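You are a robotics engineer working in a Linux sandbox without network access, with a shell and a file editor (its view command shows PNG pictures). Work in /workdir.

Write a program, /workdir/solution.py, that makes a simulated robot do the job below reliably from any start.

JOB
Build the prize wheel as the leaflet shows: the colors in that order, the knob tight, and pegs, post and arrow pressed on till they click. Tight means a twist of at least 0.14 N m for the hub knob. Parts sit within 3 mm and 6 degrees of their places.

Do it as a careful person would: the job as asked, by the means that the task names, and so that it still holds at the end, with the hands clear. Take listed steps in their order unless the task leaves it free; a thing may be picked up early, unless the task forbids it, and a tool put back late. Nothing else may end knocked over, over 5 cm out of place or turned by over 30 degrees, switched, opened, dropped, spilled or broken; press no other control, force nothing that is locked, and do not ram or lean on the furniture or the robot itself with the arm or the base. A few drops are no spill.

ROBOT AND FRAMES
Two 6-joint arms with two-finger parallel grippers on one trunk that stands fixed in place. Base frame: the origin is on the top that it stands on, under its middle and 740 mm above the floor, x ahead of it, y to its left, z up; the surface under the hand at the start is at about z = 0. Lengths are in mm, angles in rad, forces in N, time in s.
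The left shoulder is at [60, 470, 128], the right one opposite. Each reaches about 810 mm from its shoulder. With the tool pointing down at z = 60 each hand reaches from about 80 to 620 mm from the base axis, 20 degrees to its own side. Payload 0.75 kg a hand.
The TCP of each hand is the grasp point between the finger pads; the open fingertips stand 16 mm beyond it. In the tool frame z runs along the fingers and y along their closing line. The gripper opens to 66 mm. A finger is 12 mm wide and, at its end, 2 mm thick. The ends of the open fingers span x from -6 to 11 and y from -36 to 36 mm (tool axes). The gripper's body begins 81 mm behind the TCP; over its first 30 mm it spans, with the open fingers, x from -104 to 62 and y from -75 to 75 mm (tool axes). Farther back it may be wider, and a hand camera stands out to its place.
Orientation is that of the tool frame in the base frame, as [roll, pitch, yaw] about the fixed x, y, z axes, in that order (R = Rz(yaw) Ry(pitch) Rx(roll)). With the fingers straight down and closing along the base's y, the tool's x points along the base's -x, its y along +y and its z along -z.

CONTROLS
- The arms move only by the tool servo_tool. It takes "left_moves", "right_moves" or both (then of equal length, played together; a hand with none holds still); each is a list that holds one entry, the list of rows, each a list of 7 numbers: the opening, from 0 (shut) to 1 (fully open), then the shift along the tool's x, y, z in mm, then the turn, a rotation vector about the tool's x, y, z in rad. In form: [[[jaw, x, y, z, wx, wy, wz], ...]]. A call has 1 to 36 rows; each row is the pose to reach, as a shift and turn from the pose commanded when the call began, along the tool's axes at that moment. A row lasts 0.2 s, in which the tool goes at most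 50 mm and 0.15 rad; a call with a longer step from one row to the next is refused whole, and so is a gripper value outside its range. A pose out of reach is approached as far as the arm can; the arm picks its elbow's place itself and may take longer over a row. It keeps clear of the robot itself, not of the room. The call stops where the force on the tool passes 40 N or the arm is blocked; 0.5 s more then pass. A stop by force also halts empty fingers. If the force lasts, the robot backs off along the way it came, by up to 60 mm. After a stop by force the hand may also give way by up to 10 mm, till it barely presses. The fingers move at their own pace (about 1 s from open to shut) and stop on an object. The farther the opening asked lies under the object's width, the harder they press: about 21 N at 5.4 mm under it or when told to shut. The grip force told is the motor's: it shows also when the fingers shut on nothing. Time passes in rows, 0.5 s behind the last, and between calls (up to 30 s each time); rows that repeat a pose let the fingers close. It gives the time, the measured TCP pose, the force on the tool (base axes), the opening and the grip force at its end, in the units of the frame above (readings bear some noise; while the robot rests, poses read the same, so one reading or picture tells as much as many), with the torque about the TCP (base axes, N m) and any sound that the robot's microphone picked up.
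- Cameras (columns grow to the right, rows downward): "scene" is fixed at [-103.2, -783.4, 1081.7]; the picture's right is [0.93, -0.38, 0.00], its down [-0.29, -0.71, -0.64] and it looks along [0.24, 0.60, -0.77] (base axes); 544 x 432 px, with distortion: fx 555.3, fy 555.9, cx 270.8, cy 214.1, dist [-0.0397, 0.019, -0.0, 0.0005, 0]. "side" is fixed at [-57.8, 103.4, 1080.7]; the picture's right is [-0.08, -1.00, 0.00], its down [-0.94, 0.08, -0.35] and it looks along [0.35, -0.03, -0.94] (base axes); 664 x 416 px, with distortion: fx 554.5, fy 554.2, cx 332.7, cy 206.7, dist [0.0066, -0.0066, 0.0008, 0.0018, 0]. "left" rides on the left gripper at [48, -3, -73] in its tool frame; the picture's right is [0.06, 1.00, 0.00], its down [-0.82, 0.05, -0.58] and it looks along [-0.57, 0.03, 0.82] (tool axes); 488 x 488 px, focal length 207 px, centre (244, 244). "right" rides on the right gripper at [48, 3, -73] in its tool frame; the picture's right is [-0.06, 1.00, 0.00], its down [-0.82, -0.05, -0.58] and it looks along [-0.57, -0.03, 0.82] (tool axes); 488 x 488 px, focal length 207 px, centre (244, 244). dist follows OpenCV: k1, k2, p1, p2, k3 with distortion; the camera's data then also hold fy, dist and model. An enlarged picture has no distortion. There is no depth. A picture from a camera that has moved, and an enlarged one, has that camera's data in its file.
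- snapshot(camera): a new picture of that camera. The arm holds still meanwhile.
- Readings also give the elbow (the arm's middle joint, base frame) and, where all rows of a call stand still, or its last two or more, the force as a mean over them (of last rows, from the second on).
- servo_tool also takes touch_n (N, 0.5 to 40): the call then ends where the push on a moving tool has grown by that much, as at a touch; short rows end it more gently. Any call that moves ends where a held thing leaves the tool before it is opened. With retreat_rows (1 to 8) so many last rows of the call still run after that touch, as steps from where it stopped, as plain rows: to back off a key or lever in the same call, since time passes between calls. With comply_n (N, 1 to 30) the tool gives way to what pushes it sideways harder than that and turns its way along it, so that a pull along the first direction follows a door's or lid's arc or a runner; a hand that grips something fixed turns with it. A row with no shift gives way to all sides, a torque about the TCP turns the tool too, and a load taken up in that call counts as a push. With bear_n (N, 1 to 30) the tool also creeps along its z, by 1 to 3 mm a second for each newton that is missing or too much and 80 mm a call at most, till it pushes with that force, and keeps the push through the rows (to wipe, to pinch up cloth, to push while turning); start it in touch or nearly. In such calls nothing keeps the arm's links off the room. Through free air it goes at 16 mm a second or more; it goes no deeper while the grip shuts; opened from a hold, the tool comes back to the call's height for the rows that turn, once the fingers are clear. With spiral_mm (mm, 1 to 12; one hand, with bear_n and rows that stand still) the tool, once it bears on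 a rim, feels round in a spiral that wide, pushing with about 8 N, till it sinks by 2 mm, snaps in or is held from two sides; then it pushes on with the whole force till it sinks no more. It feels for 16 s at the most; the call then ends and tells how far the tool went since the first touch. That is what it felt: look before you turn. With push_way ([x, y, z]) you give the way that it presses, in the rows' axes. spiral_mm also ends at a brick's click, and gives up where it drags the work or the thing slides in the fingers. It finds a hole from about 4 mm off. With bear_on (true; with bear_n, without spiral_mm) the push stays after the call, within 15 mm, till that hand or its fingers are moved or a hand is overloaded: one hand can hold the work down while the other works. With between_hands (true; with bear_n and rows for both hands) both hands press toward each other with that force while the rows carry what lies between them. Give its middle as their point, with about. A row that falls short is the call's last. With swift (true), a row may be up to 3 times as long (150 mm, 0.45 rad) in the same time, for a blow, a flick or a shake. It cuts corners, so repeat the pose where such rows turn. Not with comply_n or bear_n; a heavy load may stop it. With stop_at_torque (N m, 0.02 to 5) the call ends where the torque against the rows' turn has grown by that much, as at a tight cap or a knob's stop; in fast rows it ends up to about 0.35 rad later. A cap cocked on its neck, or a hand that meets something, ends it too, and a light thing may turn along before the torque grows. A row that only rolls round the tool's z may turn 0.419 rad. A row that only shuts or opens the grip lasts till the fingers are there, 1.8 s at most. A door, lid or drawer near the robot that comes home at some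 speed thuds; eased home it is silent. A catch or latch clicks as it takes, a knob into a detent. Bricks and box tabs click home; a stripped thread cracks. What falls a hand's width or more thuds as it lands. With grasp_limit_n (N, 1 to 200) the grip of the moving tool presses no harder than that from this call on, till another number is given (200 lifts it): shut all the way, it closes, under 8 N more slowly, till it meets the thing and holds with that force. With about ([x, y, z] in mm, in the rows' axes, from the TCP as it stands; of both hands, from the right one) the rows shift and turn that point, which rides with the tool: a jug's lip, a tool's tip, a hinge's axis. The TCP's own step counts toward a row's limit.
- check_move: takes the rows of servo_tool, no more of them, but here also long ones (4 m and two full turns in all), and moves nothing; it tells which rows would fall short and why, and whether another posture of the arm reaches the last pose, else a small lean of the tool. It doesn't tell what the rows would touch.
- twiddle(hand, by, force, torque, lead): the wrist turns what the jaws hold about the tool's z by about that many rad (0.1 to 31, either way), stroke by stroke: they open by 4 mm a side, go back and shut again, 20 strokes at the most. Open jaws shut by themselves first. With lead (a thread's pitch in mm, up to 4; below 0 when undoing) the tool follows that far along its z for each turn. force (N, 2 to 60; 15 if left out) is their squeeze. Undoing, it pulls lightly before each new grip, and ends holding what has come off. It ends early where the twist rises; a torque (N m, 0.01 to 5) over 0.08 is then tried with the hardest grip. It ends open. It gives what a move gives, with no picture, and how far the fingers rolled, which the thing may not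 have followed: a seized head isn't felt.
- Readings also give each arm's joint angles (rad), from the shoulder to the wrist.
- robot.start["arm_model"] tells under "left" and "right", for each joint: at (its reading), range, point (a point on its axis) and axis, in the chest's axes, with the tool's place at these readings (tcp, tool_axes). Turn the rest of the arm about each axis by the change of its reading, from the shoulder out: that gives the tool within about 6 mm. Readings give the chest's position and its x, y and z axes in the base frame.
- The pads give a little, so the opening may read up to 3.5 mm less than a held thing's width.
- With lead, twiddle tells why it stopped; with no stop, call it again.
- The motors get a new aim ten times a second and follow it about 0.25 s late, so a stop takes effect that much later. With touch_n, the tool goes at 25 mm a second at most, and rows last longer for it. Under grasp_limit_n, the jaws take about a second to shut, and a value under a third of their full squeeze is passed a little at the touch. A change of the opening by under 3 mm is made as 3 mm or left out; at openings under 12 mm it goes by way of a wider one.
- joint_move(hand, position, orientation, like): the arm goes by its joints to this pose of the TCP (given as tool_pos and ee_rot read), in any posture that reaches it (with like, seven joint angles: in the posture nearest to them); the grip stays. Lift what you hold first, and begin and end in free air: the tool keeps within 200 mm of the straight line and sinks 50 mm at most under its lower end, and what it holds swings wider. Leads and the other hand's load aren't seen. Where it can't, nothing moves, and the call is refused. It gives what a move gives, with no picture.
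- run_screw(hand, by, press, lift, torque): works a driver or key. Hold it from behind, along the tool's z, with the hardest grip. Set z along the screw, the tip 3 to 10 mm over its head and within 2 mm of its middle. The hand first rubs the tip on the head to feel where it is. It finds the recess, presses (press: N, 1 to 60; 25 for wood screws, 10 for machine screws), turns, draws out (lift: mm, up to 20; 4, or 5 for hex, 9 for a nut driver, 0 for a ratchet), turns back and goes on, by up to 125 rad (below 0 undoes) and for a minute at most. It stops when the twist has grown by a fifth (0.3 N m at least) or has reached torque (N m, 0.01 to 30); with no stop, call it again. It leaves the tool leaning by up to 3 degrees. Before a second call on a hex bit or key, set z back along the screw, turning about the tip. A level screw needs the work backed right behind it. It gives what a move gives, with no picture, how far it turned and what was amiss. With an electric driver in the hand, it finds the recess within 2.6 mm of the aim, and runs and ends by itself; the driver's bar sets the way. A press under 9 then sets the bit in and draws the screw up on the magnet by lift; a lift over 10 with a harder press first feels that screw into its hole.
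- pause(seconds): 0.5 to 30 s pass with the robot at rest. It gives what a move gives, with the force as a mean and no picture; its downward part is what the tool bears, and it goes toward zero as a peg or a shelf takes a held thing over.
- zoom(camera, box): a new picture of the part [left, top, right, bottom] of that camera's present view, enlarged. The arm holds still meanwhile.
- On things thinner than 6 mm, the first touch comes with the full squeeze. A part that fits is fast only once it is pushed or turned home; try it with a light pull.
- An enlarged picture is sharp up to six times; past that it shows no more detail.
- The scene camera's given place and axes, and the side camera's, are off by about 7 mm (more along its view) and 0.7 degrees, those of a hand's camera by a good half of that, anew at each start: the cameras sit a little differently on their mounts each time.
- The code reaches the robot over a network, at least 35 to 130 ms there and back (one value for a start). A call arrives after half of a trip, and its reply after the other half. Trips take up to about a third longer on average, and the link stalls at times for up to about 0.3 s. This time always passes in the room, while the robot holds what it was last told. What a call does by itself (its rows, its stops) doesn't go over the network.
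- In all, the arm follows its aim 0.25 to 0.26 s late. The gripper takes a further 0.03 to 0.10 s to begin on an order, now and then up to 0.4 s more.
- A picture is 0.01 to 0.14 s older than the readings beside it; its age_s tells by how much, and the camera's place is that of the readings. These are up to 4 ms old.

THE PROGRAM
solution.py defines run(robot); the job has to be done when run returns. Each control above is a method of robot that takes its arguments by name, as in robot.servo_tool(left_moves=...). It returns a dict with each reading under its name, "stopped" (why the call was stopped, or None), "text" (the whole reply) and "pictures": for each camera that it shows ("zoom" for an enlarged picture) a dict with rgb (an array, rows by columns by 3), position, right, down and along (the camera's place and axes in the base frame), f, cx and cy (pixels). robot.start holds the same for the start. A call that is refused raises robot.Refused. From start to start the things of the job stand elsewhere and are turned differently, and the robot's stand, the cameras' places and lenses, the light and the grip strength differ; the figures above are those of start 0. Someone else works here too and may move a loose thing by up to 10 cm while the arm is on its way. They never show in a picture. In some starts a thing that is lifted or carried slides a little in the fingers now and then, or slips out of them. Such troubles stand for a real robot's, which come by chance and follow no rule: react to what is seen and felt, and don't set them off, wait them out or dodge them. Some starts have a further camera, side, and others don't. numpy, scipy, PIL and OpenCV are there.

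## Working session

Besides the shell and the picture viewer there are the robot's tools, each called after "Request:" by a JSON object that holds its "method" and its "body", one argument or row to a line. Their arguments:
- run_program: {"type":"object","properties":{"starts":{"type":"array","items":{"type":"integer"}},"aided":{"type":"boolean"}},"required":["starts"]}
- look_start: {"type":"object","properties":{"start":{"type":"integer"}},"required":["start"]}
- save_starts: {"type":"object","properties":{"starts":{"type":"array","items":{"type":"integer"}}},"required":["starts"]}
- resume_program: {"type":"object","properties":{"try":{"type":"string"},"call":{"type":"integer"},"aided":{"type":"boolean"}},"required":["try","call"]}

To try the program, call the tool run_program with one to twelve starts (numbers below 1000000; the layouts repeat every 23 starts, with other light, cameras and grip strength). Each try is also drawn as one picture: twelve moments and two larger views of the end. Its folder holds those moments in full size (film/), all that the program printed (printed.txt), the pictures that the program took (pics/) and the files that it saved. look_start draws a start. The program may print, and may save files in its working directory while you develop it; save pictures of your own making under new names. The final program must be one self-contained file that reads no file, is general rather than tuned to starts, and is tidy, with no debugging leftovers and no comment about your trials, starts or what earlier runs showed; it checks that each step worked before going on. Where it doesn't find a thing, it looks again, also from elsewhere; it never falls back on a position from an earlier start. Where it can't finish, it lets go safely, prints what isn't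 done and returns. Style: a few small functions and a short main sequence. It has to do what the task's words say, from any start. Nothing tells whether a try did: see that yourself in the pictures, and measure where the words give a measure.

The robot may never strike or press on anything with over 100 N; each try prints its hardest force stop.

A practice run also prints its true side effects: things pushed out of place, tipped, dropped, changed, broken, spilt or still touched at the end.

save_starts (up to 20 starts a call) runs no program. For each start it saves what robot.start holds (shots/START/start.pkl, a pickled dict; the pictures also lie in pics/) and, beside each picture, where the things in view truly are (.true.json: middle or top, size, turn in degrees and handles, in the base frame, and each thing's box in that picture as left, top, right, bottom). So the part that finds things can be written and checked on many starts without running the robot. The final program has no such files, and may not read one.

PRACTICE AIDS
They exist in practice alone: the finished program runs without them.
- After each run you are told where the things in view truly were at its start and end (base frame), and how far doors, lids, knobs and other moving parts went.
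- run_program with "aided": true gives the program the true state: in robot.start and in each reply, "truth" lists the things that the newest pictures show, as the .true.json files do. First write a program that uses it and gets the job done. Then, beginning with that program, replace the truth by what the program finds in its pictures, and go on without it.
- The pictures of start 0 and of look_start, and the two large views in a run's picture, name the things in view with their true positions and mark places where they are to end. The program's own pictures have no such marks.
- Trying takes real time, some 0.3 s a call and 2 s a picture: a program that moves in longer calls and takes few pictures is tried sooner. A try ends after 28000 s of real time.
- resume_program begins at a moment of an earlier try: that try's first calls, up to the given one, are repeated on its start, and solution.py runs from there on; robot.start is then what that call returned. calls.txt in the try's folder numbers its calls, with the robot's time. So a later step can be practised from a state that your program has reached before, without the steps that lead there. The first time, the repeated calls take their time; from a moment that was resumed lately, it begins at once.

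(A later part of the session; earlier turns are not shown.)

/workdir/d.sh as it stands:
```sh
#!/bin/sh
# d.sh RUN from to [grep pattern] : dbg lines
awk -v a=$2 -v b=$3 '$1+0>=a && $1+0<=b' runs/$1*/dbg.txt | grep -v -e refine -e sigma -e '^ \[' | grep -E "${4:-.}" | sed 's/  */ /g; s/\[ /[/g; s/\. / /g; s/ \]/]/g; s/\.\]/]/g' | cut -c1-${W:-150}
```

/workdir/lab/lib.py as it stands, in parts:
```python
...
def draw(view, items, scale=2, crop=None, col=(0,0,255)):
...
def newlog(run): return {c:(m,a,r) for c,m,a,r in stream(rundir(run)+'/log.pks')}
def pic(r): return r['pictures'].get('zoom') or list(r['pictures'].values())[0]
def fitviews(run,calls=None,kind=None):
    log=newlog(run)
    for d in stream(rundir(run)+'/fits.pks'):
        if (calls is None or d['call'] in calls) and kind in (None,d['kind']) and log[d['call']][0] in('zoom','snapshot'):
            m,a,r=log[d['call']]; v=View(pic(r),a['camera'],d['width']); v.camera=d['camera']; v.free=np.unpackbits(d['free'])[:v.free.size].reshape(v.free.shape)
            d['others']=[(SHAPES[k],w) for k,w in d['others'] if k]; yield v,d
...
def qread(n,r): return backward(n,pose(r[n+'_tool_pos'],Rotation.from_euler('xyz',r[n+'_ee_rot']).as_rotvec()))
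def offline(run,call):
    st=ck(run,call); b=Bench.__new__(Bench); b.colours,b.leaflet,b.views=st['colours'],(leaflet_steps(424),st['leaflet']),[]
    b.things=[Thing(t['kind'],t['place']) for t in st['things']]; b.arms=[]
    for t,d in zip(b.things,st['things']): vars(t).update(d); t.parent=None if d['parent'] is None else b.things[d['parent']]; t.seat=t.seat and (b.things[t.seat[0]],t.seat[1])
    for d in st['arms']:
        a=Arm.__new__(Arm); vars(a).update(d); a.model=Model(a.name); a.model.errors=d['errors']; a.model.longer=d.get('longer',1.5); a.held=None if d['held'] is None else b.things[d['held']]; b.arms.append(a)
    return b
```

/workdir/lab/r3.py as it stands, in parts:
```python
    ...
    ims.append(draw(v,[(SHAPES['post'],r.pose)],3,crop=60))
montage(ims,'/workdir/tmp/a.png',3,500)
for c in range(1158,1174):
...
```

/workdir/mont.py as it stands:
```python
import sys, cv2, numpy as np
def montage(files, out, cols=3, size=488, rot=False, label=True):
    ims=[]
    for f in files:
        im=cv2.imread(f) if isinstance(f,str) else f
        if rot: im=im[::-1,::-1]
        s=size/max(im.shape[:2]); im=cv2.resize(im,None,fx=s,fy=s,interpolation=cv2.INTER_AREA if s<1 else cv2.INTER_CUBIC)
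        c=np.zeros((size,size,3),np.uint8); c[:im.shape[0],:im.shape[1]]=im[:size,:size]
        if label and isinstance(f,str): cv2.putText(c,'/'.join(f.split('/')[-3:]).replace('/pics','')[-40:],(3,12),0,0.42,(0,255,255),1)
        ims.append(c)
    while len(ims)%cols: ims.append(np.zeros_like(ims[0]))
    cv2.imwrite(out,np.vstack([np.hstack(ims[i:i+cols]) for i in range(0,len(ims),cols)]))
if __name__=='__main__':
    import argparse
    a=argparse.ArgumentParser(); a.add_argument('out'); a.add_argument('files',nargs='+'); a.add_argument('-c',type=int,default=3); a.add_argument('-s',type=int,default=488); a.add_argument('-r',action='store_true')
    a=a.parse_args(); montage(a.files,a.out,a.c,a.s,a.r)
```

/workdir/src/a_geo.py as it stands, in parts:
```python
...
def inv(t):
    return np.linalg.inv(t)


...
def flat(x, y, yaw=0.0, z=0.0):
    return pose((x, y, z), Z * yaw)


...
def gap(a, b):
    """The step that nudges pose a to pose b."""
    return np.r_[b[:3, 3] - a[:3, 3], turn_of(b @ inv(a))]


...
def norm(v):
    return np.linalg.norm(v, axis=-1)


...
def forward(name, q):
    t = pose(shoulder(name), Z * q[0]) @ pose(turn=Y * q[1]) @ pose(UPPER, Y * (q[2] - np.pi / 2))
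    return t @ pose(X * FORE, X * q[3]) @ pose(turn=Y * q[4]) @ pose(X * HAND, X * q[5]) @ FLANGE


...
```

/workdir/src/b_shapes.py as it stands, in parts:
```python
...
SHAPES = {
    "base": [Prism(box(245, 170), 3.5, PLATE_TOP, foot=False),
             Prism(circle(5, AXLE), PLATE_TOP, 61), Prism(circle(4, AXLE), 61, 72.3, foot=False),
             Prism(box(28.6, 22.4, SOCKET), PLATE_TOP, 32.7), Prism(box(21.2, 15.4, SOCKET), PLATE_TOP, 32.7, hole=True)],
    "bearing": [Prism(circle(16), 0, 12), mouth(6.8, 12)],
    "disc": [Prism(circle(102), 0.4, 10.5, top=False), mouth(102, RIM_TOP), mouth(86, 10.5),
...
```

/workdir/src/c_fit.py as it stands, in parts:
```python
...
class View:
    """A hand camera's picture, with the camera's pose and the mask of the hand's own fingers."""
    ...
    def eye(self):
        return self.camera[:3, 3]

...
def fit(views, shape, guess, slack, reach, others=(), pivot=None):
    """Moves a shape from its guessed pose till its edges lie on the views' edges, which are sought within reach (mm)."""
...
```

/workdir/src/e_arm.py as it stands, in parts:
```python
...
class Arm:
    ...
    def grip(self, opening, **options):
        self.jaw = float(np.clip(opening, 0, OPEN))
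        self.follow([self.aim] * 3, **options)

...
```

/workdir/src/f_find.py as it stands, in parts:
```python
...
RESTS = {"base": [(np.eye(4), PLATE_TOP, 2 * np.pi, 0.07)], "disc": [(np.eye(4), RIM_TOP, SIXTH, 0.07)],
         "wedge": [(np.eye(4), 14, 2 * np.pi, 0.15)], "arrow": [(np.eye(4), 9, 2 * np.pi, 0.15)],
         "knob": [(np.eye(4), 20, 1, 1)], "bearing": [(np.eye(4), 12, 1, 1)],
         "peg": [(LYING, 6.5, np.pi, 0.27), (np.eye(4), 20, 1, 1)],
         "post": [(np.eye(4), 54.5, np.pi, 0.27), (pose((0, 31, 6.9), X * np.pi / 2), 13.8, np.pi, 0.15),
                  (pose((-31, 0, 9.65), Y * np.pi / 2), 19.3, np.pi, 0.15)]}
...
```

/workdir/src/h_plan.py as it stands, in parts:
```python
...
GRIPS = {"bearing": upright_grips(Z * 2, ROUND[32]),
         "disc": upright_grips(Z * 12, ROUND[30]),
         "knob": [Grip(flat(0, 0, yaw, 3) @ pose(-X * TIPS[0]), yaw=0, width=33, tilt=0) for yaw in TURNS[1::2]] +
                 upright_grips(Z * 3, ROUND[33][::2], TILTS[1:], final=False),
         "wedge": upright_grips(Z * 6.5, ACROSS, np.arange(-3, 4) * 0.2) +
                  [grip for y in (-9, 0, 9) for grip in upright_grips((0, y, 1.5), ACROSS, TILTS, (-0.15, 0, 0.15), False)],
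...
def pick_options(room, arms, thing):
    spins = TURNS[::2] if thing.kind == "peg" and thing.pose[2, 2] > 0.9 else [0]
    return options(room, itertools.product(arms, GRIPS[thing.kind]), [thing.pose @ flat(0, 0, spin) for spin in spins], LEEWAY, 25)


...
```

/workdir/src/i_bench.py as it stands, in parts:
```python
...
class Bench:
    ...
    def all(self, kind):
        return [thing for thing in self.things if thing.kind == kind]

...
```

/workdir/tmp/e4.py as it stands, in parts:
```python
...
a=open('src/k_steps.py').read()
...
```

```bash
cd /workdir/lab && cat q8.py q4.py | head -80; python3 - <<'E'
from lib import *
log=newlog('042_start30')
for c in (646,649):
    T=log[c][2]['truth']; T=T['things'] if isinstance(T,dict) else T
    for t in T:
        if 'peg' in t['name'] or 'disc' in t['name']: print(c,log[c][0],t)
E
```

```text
from lib import *
run=sys.argv[1]; a,b=int(sys.argv[2]),int(sys.argv[3])
log=newlog(run)
for c in range(a,b):
    m,ar,r=log[c]
    if 'truth' not in r or m!='servo_tool': continue
    T=r['truth']; T=T['things'] if isinstance(T,dict) else T
    n=[k for k in ar if k.endswith('_moves')][0][:-6]
    tp=np.array(r[n+'_tool_pos'])
    pegs=[t for t in T if 'peg' in t['name']]; disc=[t for t in T if 'disc' in t['name']]
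    p=min(pegs,key=lambda t:norm(np.array(t['centre'])-tp)) if pegs else None
    print(c,n[0],len(ar[n+'_moves'][0]),'tool',tp.round(1),'w',r[n+'_gripper_width'],'g',r[n+'_grip_force'],'peg',p and (p['centre'],p['tilt']),'disc',disc and (disc[0]['centre'],disc[0]['yaw'],disc[0]['tilt']),r.get('heard') or '')
from lib import *
import re
def attempts(run,kind):
    holds={}; cur=None; out=[]; name=None
    for l in open(rundir(run)+'/dbg.txt'):
        c=int(l.split()[0]) if l.split()[0].isdigit() else None
        m=re.match(r'\s*\d+ plan (\w+ )?(\w+) (left|right) (\d+)',l)
        if m: k,name,g=m[2],m[3],int(m[4])
        m=re.match(r'\s*\d+ hold \w+ \d+ ([\d.]+) \[(.*?)\]',l)
        if m: hold=(c,np.array(m[2].split(),float),'SLID' in l)
        m=re.match(r'\s*\d+\s+push (\d+) \[(.*?)\]',l)
        if m and k==kind:
            if m[1]=='3': cur=dict(hold=hold,arm=name,g=g,P=[],ok=False); out.append(cur)
            cur['P'].append(np.array(m[2].split(),float))
        if 'heard: snap' in l and k==kind: cur['ok']=True
    F={}
    for v,d in fitviews(run,[a['hold'][0] for a in out],kind): F.setdefault(d['call'],(v,d))
    M=models_of(run)
    for a in out:
        v,d=F[a['hold'][0]]; tool=v.camera@inv(M[a['arm']].mount); exp=inv(tool)@d['guess']; raw=inv(tool)@d['pose']; car=nudge(exp,a['hold'][1])
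        eye=apply(inv(car),M[a['arm']].mount[:3,3]); u=-eye*(1,1,0); u/=norm(u); R=np.array([u,np.cross(Z,u),Z])
        a['raw']=R@(inv(car)@raw)[:3,3]; a['exp']=R@(inv(car)@exp)[:3,3]; a['R']=R; a['el']=np.degrees(np.arctan2(eye[2],norm(eye[:2])))
    return out
if __name__=='__main__':
  for run in sys.argv[2:]:
    M=models_of(run); print(run,{n:(M[n].errors[14:17].round(1),round(M[n].longer,1)) for n in M})
    for a in attempts(run,sys.argv[1]):
        if a['hold'][2] or len(a['P'])<2: continue
        P=[a['R']@p for p in a['P']]; mid=P[min(2,len(P)-1)]
        print('  ',a['hold'][0],a['arm'][0],a['g'],'el %d'%a['el'],'OK ' if a['ok'] else '-- ','land',P[0].round(1),'9N',mid.round(1),'raw',a['raw'].round(1),'exp',a['exp'].round(1))
646 servo_tool {'name': 'prize wheel disc', 'centre': [340.0, -15.0, 45.0], 'size': [204.0, 204.0, 30.0], 'yaw': -150.0, 'tilt': 0, 'foot_top_z': [30.0, 60.0]}
646 servo_tool {'name': 'wheel peg', 'centre': [401.0, 107.0, 7.0], 'size': [13.0, 13.0, 22.0], 'yaw': -105.0, 'tilt': 90, 'foot_top_z': [0.0, 13.0]}
646 servo_tool {'name': 'wheel peg', 'centre': [147.0, 117.0, 7.0], 'size': [13.0, 13.0, 22.0], 'yaw': 19.0, 'tilt': 90, 'foot_top_z': [0.0, 13.0]}
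646 servo_tool {'name': 'wheel peg', 'centre': [341.0, -110.0, 65.0], 'size': [13.0, 13.0, 22.0], 'yaw': -61.0, 'tilt': 1, 'foot_top_z': [54.0, 77.0]}
646 servo_tool {'name': 'wheel peg', 'centre': [468.0, -330.0, 6.0], 'size': [13.0, 13.0, 22.0], 'yaw': -120.0, 'tilt': 90, 'foot_top_z': [-2.0, 14.0]}
646 servo_tool {'name': 'wheel peg', 'centre': [507.0, -70.0, 7.0], 'size': [13.0, 13.0, 22.0], 'yaw': -39.0, 'tilt': 90, 'foot_top_z': [0.0, 13.0]}
646 servo_tool {'name': 'wheel peg', 'centre': [116.0, -352.0, 7.0], 'size': [13.0, 13.0, 22.0], 'yaw': 101.0, 'tilt': 90, 'foot_top_z': [0.0, 13.0]}
649 servo_tool {'name': 'prize wheel disc', 'centre': [340.0, -15.0, 45.0], 'size': [204.0, 204.0, 30.0], 'yaw': -151.0, 'tilt': 2, 'foot_top_z': [26.0, 65.0]}
649 servo_tool {'name': 'wheel peg', 'centre': [401.0, 107.0, 7.0], 'size': [13.0, 13.0, 22.0], 'yaw': -105.0, 'tilt': 90, 'foot_top_z': [0.0, 13.0]}
649 servo_tool {'name': 'wheel peg', 'centre': [147.0, 117.0, 7.0], 'size': [13.0, 13.0, 22.0], 'yaw': 19.0, 'tilt': 90, 'foot_top_z': [0.0, 13.0]}
649 servo_tool {'name': 'wheel peg', 'centre': [341.0, -110.0, 60.0], 'size': [13.0, 13.0, 22.0], 'yaw': -61.0, 'tilt': 2, 'foot_top_z': [49.0, 72.0]}
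649 servo_tool {'name': 'wheel peg', 'centre': [468.0, -330.0, 6.0], 'size': [13.0, 13.0, 22.0], 'yaw': -120.0, 'tilt': 90, 'foot_top_z': [-2.0, 14.0]}
649 servo_tool {'name': 'wheel peg', 'centre': [507.0, -70.0, 7.0], 'size': [13.0, 13.0, 22.0], 'yaw': -39.0, 'tilt': 90, 'foot_top_z': [0.0, 13.0]}
649 servo_tool {'name': 'wheel peg', 'centre': [116.0, -352.0, 7.0], 'size': [13.0, 13.0, 22.0], 'yaw': 101.0, 'tilt': 90, 'foot_top_z': [0.0, 13.0]}
```

```bash
cd /workdir/lab && cat > r4.py <<'E'
from lib import *
cases=[a.split(':') for a in sys.argv[1:]]
ims=[]
for s,c in cases:
    run='042_start'+s; c=int(c)
    F=[(v,d) for v,d in fitviews(run,range(c-30,c))]
    P=[(v,d) for v,d in F if d['kind']=='peg']; cl=P[-1][1]['call']; v,d=[x for x in P if x[1]['call']==cl][0]
    im=draw(v,[(SHAPES['peg'],d['pose'])],2,crop=70); im=cv2.resize(im,(370,370)); cv2.putText(im,s+':'+str(c),(4,16),0,0.6,(0,255,255),2); ims.append(im)
montage(ims,'/workdir/tmp/a.png',4,370)
E
python3 r4.py 30:649 30:817 46:981 46:1104 57:565 57:892 57:1008 31:841 32:766 56:1019 56:1051 31:748
```

```text
(no output)
```

View /workdir/tmp/a.png

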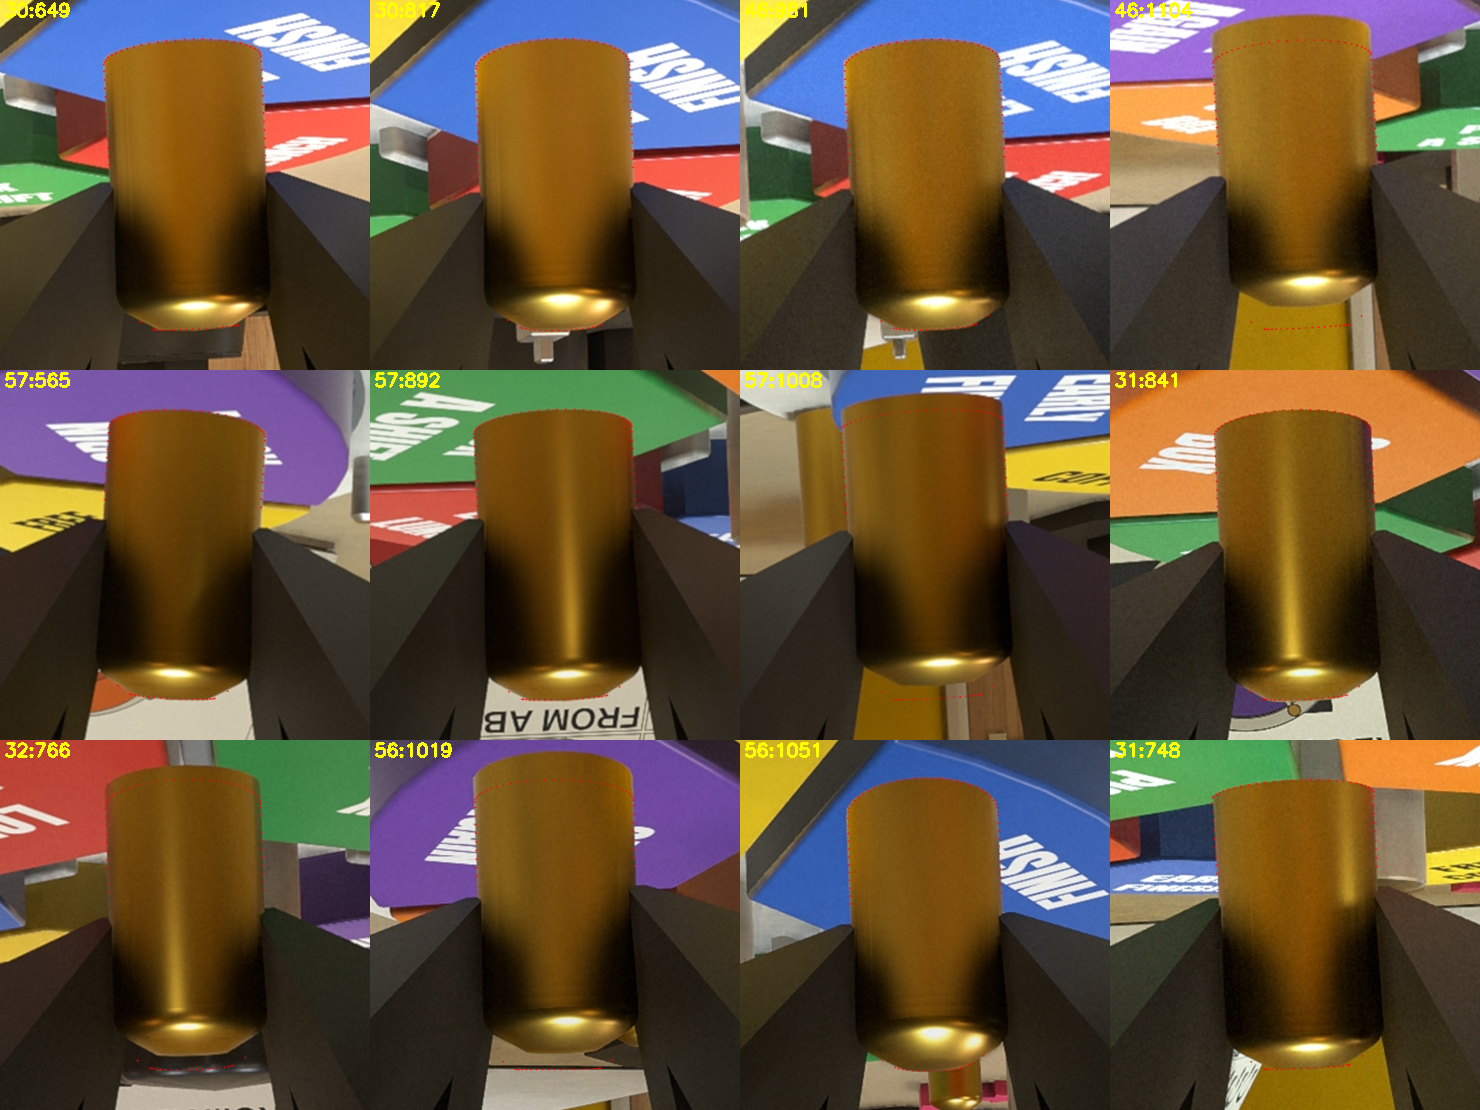

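```bash
cd /workdir/lab && cat > r5.py <<'E'
from lib import *
cases=[a.split(':') for a in sys.argv[1:]]
for s,c in cases:
    run='042_start'+s; c=int(c)
    P=[(v,d) for v,d in fitviews(run,range(c-30,c),'peg')]
    for v,d in P[-3:]:
        r=fit([v],SHAPES['peg'],d['guess'],d['slack'],d['reach'],d['others'],d['pivot'])
        print(s,d['call'],d['reach'],r.count,r.total,gap(np.eye(4),inv(d['guess'])@r.pose),gap(np.eye(4),inv(d['guess'])@d['pose']))
E
python3 r5.py 46:1104 57:1008 32:766 56:1019; cd ..; ./d.sh 042_start32 750 762;  ./d.sh 042_start56 1005 1016; sed -n 1,58p src/c_fit.py
```

```text
46 1093 4 77 77 [-0.355 -0.941 -2.382 -0.02  -0.059  0.005] [-0.355 -0.941 -2.382 -0.02  -0.059  0.005]
46 1096 2.2 50 72 [ 0.193 -0.884 -0.951 -0.018 -0.058  0.004] [ 0.193 -0.884 -0.951 -0.018 -0.058  0.004]
46 1096 4 77 77 [ 0.601 -0.993 -2.936 -0.018 -0.059  0.004] [ 0.601 -0.993 -2.936 -0.018 -0.059  0.004]
57 999 4 73 73 [-0.697 -1.143 -1.944 -0.    -0.051  0.005] [-0.697 -1.143 -1.944 -0.    -0.051  0.005]
57 1002 2.2 28 69 [-0.479 -1.211 -1.169 -0.012 -0.014  0.008] [-0.479 -1.211 -1.169 -0.012 -0.014  0.008]
57 1002 4 72 73 [-0.795 -1.258 -2.347 -0.011 -0.013  0.007] [-0.795 -1.258 -2.347 -0.011 -0.013  0.007]
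32 756 4 75 75 [-1.962  0.003 -1.691  0.012 -0.011 -0.007] [-1.962  0.003 -1.691  0.012 -0.011 -0.007]
32 759 2.2 53 70 [-1.527  0.163 -0.352  0.015 -0.046 -0.009] [-1.527  0.163 -0.352  0.015 -0.046 -0.009]
32 759 4 75 75 [-1.556  0.169 -1.573  0.011 -0.031 -0.007] [-1.556  0.169 -1.573  0.011 -0.031 -0.007]
56 1013 4.0 27 52 [-2.584  0.508  0.02  -0.011  0.092 -0.013] [-2.584  0.508  0.02  -0.011  0.092 -0.013]
56 1013 4.0 32 83 [-0.699  0.446  0.493 -0.013  0.176 -0.   ] [-0.699  0.446  0.493 -0.013  0.176 -0.   ]
56 1013 4.0 12 37 [-0.485  0.013  0.707 -0.008  0.044 -0.001] [-0.485  0.013  0.707 -0.008  0.044 -0.001]
 750 sink [-0.25 -0.42 0.01]
 751 grip 11.9 33.1
 753 hold peg 75 1.0 [0.95 0.54 0.33 -0 -0.01 0.01] 11.9 
 756 hold peg 75 1.0 [0.83 0.51 0.74 -0 -0.02 0.01] 11.9 
 757 locate disc 375 0.88 [-0.33 -0.35 0.31 -0 -0 -0]
 759 hold peg 75 1.0 [0.78 0.52 0.57 -0 -0.02 0.01] 11.9 
 760 locate disc 699 0.83 [0.2 0.06 0.17 -0 -0 0]
1005 grip 11.5 28.9
1007 hold peg 70 1.0 [1.7 0.15 0.01 -0 -0.01 -0] 11.5 
1010 hold peg 70 1.0 [1.62 0.13 0.35 -0 -0.02 -0] 11.5 
1011 locate disc 177 0.89 [1.96 -1.47 0.12 0 -0 -0.04]
1013 hold peg 70 1.0 [1.54 0.11 0.44 -0 -0.01 -0] 11.5 
1014 locate disc 398 0.87 [-0.23 0.32 0.06 0 0 -0]


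# ---------------------------------------------------------------- pictures, and fitting shapes to their edges

class View:
    """A hand camera's picture, with the camera's pose and the mask of the hand's own fingers."""

    def __init__(self, picture, arm, width):
        self.rgb = picture["rgb"]
        self.smooth = cv2.GaussianBlur(np.sqrt(self.rgb.astype(np.float32) + 8) * 20, (0, 0), 0.7)
        self.focal, self.centre = picture["f"], np.array([picture["cx"], picture["cy"]])
        axes = np.array([picture["right"], picture["down"], picture["along"]]).T
        self.camera = pose(picture["position"], Rotation.from_matrix(axes).as_rotvec())
        self.arm, self.width, self.q = arm, width, backward(arm, self.camera @ inv(CAMERA[arm]))
        self.free, self.base = np.ones(self.rgb.shape[:2], np.uint8), None

    @property
    def eye(self):
        return self.camera[:3, 3]

    def pixel(self, points):
        local = apply(inv(self.camera), points)
        return local[..., :2] / np.maximum(local[..., 2:], 1e-3) * self.focal + self.centre

    def on_level(self, pixels, height):
        """The points at this height that the pixels show."""
        rays = np.insert((np.asarray(pixels, float) - self.centre) / self.focal, 2, 1, -1) @ self.camera[:3, :3].T
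        return self.eye + rays * ((height - self.eye[2]) / np.minimum(rays[..., 2:], -1e-3))

    def sees(self, points):
        return self.sample(self.free, self.pixel(points)[None], cv2.BORDER_CONSTANT)[0] > 0

    def sample(self, image, pixels, border=cv2.BORDER_REPLICATE):
        grid = np.clip(pixels - 0.5, -1e4, 1e4).astype(np.float32)
        return cv2.remap(image, grid[..., 0], grid[..., 1], cv2.INTER_LINEAR, borderMode=border)

    def cover(self, mask, points, margin):
        """Takes a convex thing out of a mask, with a margin in pixels."""
        points = points[apply(inv(self.camera), points)[:, 2] > 2]
        if len(points) > 2:
            hull = cv2.convexHull(np.clip(self.pixel(points), -2e4, 2e4).astype(np.int32))
            cv2.fillConvexPoly(mask, hull, 0)
            cv2.polylines(mask, [hull], True, 0, 2 * margin)

    def place(self, model, margin=2):
        """Sets the camera's pose by an arm's model and masks the fingers."""
        tool = model.tool(self.q)
        self.camera = tool @ model.mount
        self.free[:] = 1
        for piece in finger_pieces(self.width):
            self.cover(self.free, apply(tool, piece), int(margin * self.focal / 207 + 0.5))

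    def colours(self, points):
        """The colours at those of the points that are in view."""
        return self.sample(self.rgb, self.pixel(points)[None])[0][self.sees(points)]

    def edges_near(self, pixels, normals, reach):
        """The offsets along the normals, and the strengths, of the three strongest edges within reach."""
```

```bash
cd /workdir/lab && cat > r6.py <<'E'
from lib import *
for run in sys.argv[1:]:
    log=newlog(run); out=[]
    for c in sorted(log):
        m,a,r=log[c]
        if m=='zoom' and log[c-1][0]=='servo_tool' and c>500:
            n=a['camera']; v=View(pic(r),n,10); q=qread(n,log[c-1][2])
            out.append(gap(forward(n,q),forward(n,v.q)))
    out=np.array(out); print(run,len(out),'mean',out.mean(0)[:3],'sd',out.std(0)[:3],'max',abs(out).max(0)[:3])
    print(np.sort(norm(out[:,:3]))[::6].round(1))
print(log[c-1][2].keys())
E
python3 r6.py 042_start32 042_start46; cat ../src/d_model.py
```

```text
042_start32 64 mean [-0.121 -0.06  -0.106] sd [0.759 0.245 0.367] max [1.464 0.63  1.262]
[0.3 0.4 0.5 0.6 0.7 0.8 0.8 0.9 1.1 1.2 1.4]
042_start46 212 mean [-0.215  0.081  0.001] sd [0.588 0.236 0.312] max [1.319 0.927 1.827]
[0.1 0.2 0.3 0.3 0.4 0.4 0.4 0.4 0.4 0.5 0.5 0.5 0.5 0.5 0.5 0.6 0.6 0.6 0.6 0.6 0.7 0.7 0.7 0.7 0.8 0.8 0.8 0.8 0.9 0.9 1.  1.1 1.2 1.3 1.3 1.6]
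dict_keys(['stopped', 'text', '4.24 times; it has an f, cx and cy of its own', 'truth', 'pictures'])


# ---------------------------------------------------------------- where an arm truly is

class Model:
    """An arm's errors: joint offsets, sag of shoulder and elbow, the place of its foot and camera, its fingers' length."""

    SPREAD = np.repeat([0.035, 0.012, 4.0, 0.008, 4.0, 0.009], [6, 2, 3, 3, 3, 3])

    def __init__(self, name):
        self.name, self.errors, self.longer = name, np.zeros(len(self.SPREAD)), 0.0

    @property
    def mount(self):
        return pose(-Z * self.longer) @ nudge(CAMERA[self.name], self.errors[14:])

    @property
    def limits(self):
        """The lowest and highest joint readings that keep the joints off their stops."""
        return LIMITS + [0.05 - np.minimum(self.errors[:6], 0), -0.05 - np.maximum(self.errors[:6], 0)]

    def tool(self, q):
        q = q + self.errors[:6] + np.r_[0, self.errors[6:8] * (q[1:3] - (0.4, 1.0)), 0, 0, 0]
        return self.foot() @ forward(self.name, q) @ pose(Z * self.longer)

    def foot(self):
        return pose(shoulder(self.name) + self.errors[8:11], self.errors[11:14]) @ pose(-shoulder(self.name))

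    def joints(self, tool):
        """The joint readings at which the tool truly has this pose; None out of reach."""
        q = backward(self.name, inv(self.foot()) @ tool @ pose(-Z * self.longer))
        if q is not None:
            q = q - self.errors[:6]
            q[1:3] = (q[1:3] + self.errors[6:8] * (0.4, 1.0)) / (1 + self.errors[6:8])
        return q


class Sighting:
    """Where a thing that lies still was seen, in the frame of the camera that saw it."""

    def __init__(self, view, key, found):
        self.arm, self.q, self.key, self.seen = view.arm, view.q, key, inv(view.camera) @ found.pose
        axes = np.kron(np.eye(2), found.pose[:3, :3])
        spread = axes.T @ inv(found.info + np.diag([1e-3] * 3 + [10.0] * 3)) @ axes
        self.weight = np.linalg.cholesky(inv(spread + np.diag([0.25] * 3 + [0.0012] * 3) ** 2)).T

    def miss(self, model, where):
        off = inv(model.tool(self.q) @ model.mount @ self.seen) @ where
        return self.weight @ np.r_[off[:3, 3], cv2.Rodrigues(off[:3, :3])[0][:, 0]]


def adjust(models, sightings, places):
    """Fits the arms' errors and the flat places of the things to the sightings; returns the new places."""
    size, first = len(Model.SPREAD), len(models) * len(Model.SPREAD)
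    x = np.concatenate([model.errors / Model.SPREAD for model in models.values()] +
                       [[*place[:2, 3], yaw_of(place)] for place in places])
    prior = np.diag(np.where(np.arange(len(x)) < first, 1.0, 1e-9))

    def miss(sighting, values):
        models[sighting.arm].errors = values[:size] * Model.SPREAD
        return sighting.miss(models[sighting.arm], flat(*values[size:]))

    for scale in (30, 20, 12, 8, 5, 4, 3, 3):
        info, pull = prior.copy(), -prior @ x * (np.arange(len(x)) < first)
        for sighting in sightings:
            own = np.r_[size * list(models).index(sighting.arm) + np.arange(size), first + 3 * sighting.key + np.arange(3)]
            now = miss(sighting, x[own])
            slopes = np.array([miss(sighting, x[own] + step) - now for step in np.eye(size + 3) * 1e-4]) * 1e4
            weight = 1 / (1 + (norm(now) / scale) ** 2)
            info[np.ix_(own, own)] += weight * slopes @ slopes.T
            pull[own] -= weight * slopes @ now
        x += np.linalg.solve(info, pull)
    for model, errors in zip(models.values(), x[:first].reshape(-1, size)):
        model.errors = errors * Model.SPREAD
    dbg('sigma', np.sqrt(np.diag(inv(info)))[:first].reshape(2, -1)[:, 14:17] * 4)  #D
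    return [flat(*place) for place in x[first:].reshape(-1, 3)]
```

```bash
cd /workdir/lab && cat > r6.py <<'E'
from lib import *
for run in sys.argv[1:]:
    log=newlog(run); out={'left':[],'right':[]}
    for c in sorted(log):
        m,a,r=log[c]
        if m in('zoom','snapshot') and log[c-1][0]=='servo_tool':
            n=a['camera']; v=View(pic(r),n,10); q=qread(n,log[c-1][2])
            out[n].append(gap(np.eye(4),inv(forward(n,q))@forward(n,v.q))*[1,1,1,1000,1000,1000])
    for n,o in out.items():
        o=np.array(o); print(run,n,len(o),'mean',o.mean(0).round(2),'sd',o.std(0).round(2))
E
python3 r6.py 042_start32 042_start46 042_start30 042_start57 042_start56 042_start51
```

```text
042_start32 left 89 mean [-0.02  0.27 -0.19  0.25  0.43 -0.4 ] sd [0.31 0.34 0.21 0.85 0.6  0.73]
042_start32 right 50 mean [ 0.19  0.03  0.26  0.32  0.64 -0.26] sd [0.81 0.65 0.36 0.7  0.67 0.67]
042_start46 left 226 mean [ 0.24 -0.09 -0.18 -0.62  0.38  0.6 ] sd [0.35 0.3  0.24 1.13 1.13 0.85]
042_start46 right 73 mean [-0.25 -0.29  0.24  0.34 -0.19  0.71] sd [0.59 0.74 0.34 1.14 1.17 0.9 ]
042_start30 left 61 mean [ 0.24 -0.36 -0.14  0.71  0.29  0.62] sd [0.47 0.42 0.25 1.12 1.11 0.77]
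042_start30 right 160 mean [-0.18 -0.36  0.49  0.72  0.96  0.9 ] sd [0.73 0.7  0.33 1.01 1.12 0.78]
042_start57 left 133 mean [-0.08 -0.13 -0.   -0.15  0.66  0.2 ] sd [0.4  0.43 0.28 1.04 1.11 0.87]
042_start57 right 77 mean [-0.18  0.16  0.61  0.23 -0.04  0.31] sd [0.88 0.94 0.42 1.22 1.2  0.85]
042_start56 left 74 mean [ 0.16  0.41 -0.18  0.2   0.29 -0.07] sd [0.37 0.4  0.29 0.84 0.88 0.67]
042_start56 right 104 mean [0.41 0.13 0.3  0.36 0.53 0.21] sd [1.   0.78 0.28 0.81 0.83 0.64]
042_start51 left 52 mean [ 0.27 -0.17 -0.06 -1.01  0.57 -0.32] sd [0.33 0.3  0.24 1.3  1.29 0.82]
042_start51 right 152 mean [-0.27 -0.35  0.34  0.69 -0.49 -0.68] sd [0.83 0.87 0.43 1.39 1.48 0.93]
```

```bash
cd /workdir/lab && cat > r6.py <<'E'
from lib import *
for run in sys.argv[1:]:
    log=newlog(run); out={'left':[],'right':[]}
    for c in sorted(log):
        m,a,r=log[c]
        if m in('zoom','snapshot') and log[c-1][0]=='servo_tool':
            n=a['camera']; v=View(pic(r),n,10); q=qread(n,log[c-1][2])
            out[n].append((forward(n,q),forward(n,v.q)))
    for n,o in out.items():
        d=np.array([gap(a,b)*[1,1,1,1000,1000,1000] for a,b in o])
        A=np.concatenate([np.c_[np.eye(3),a[:3,:3]] for a,b in o]); x=np.linalg.lstsq(A,d[:,:3].ravel(),rcond=None)[0]
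        print(run,n,len(o),'mean',d.mean(0).round(2),'sd',d.std(0).round(2),'base+tool',x.round(2),'res',(d[:,:3].ravel()-A@x).reshape(-1,3).std(0).round(2))
E
python3 r6.py 042_start32 042_start46 042_start30 042_start57 042_start56 042_start51
```

```text
042_start32 left 89 mean [0.46 0.14 0.16 0.08 0.62 0.39] sd [0.22 0.16 0.17 0.65 0.69 0.76] base+tool [ 0.44  0.11 -0.26  0.04  0.05 -0.44] res [0.2  0.14 0.17]
042_start32 right 50 mean [-0.96 -0.29 -0.4  -0.12  0.42  0.36] sd [0.21 0.2  0.25 0.85 0.67 0.69] base+tool [-0.96 -0.23 -0.81  0.05 -0.09 -0.45] res [0.16 0.16 0.23]
042_start46 left 226 mean [-0.48  0.05  0.11  1.34 -0.41 -0.63] sd [0.21 0.2  0.21 0.75 0.75 0.83] base+tool [-0.45  0.   -0.33  0.06  0.02 -0.47] res [0.16 0.17 0.19]
042_start46 right 73 mean [ 0.92  0.2  -0.36  1.06 -0.58 -0.88] sd [0.23 0.28 0.29 0.76 0.77 0.86] base+tool [ 0.88  0.29 -0.84  0.   -0.14 -0.54] res [0.18 0.19 0.29]
042_start30 left 61 mean [-0.67 -0.27  0.03 -1.02  0.96 -0.83] sd [0.23 0.22 0.2  0.68 0.55 0.81] base+tool [-0.6  -0.27 -0.44  0.06 -0.05 -0.52] res [0.18 0.16 0.17]
042_start30 right 160 mean [ 1.02  0.21 -0.57 -1.37  0.73 -0.92] sd [0.21 0.2  0.19 0.72 0.87 0.79] base+tool [ 1.    0.29 -0.91  0.05 -0.12 -0.37] res [0.16 0.16 0.18]
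042_start57 left 133 mean [-0.05 -0.57 -0.03  1.42  0.32 -0.28] sd [0.19 0.23 0.18 0.66 0.61 0.75] base+tool [-0.04 -0.62 -0.4   0.07  0.02 -0.41] res [0.15 0.18 0.18]
042_start57 right 77 mean [-0.    1.29 -0.66  1.27  0.21 -0.43] sd [0.21 0.27 0.24 0.73 0.78 0.89] base+tool [-0.02  1.4  -1.11  0.08 -0.11 -0.53] res [0.15 0.16 0.2 ]
042_start56 left 74 mean [ 0.3   0.62  0.02 -0.38  0.43 -0.08] sd [0.21 0.22 0.2  0.79 0.67 0.79] base+tool [ 0.3   0.52 -0.39  0.04  0.08 -0.48] res [0.14 0.18 0.18]
042_start56 right 104 mean [-0.61 -1.08 -0.55 -0.63  0.11 -0.28] sd [0.21 0.2  0.19 0.81 0.76 0.69] base+tool [-0.6  -1.02 -1.    0.06 -0.07 -0.49] res [0.14 0.17 0.18]
042_start51 left 52 mean [-0.47  0.15  0.01  1.4  -1.37  0.51] sd [0.18 0.19 0.23 0.64 0.55 0.83] base+tool [-0.52 -0.01 -0.36  0.09  0.1  -0.42] res [0.13 0.17 0.2 ]
042_start51 right 152 mean [ 1.25  0.18 -0.49  1.13 -1.68  0.53] sd [0.23 0.21 0.19 0.71 0.84 0.78] base+tool [ 1.24  0.24 -0.89  0.07 -0.05 -0.44] res [0.17 0.16 0.18]
```

```bash
cd /workdir && cp -r src bak/src_042
ls runs/042_start46/ck_* | tail -3; cd lab; cat > r7.py <<'E'
from lib import *
b=offline('042_start46',1173)
post=b.all('post')[0]
for a in b.arms: a.held=None
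for rest,_,_,_ in RESTS['post'][1:]:
  for yaw in np.arange(0,6.28,0.785):
    post.rest=rest; post.pose=flat(432,419,yaw)@rest
    room=b.room(post)
    p=pick_options(room,b.arms,post)
    print(round(yaw,1),[(a.name[0],GRIPS['post'].index(g),round(c+g.cost,1)) for (a,g),(c,_) in p.items()])
E
python3 r7.py
```

```text
runs/042_start46/ck_879.pkl
runs/042_start46/ck_937.pkl
runs/042_start46/ck_957.pkl
0.0 [('l', 12, np.float64(3.7))]
0.8 [('l', 12, np.float64(4.7))]
1.6 []
2.4 [('l', 12, np.float64(4.1))]
3.1 [('l', 12, np.float64(3.7))]
3.9 [('l', 12, np.float64(4.1))]
4.7 []
5.5 [('l', 12, np.float64(3.8))]
0.0 []
0.8 [('l', 19, np.float64(3.1))]
1.6 [('l', 19, np.float64(2.7))]
2.4 [('l', 19, np.float64(3.1))]
3.1 []
3.9 [('l', 19, np.float64(2.8))]
4.7 [('l', 19, np.float64(2.7))]
5.5 [('l', 19, np.float64(3.7))]
```

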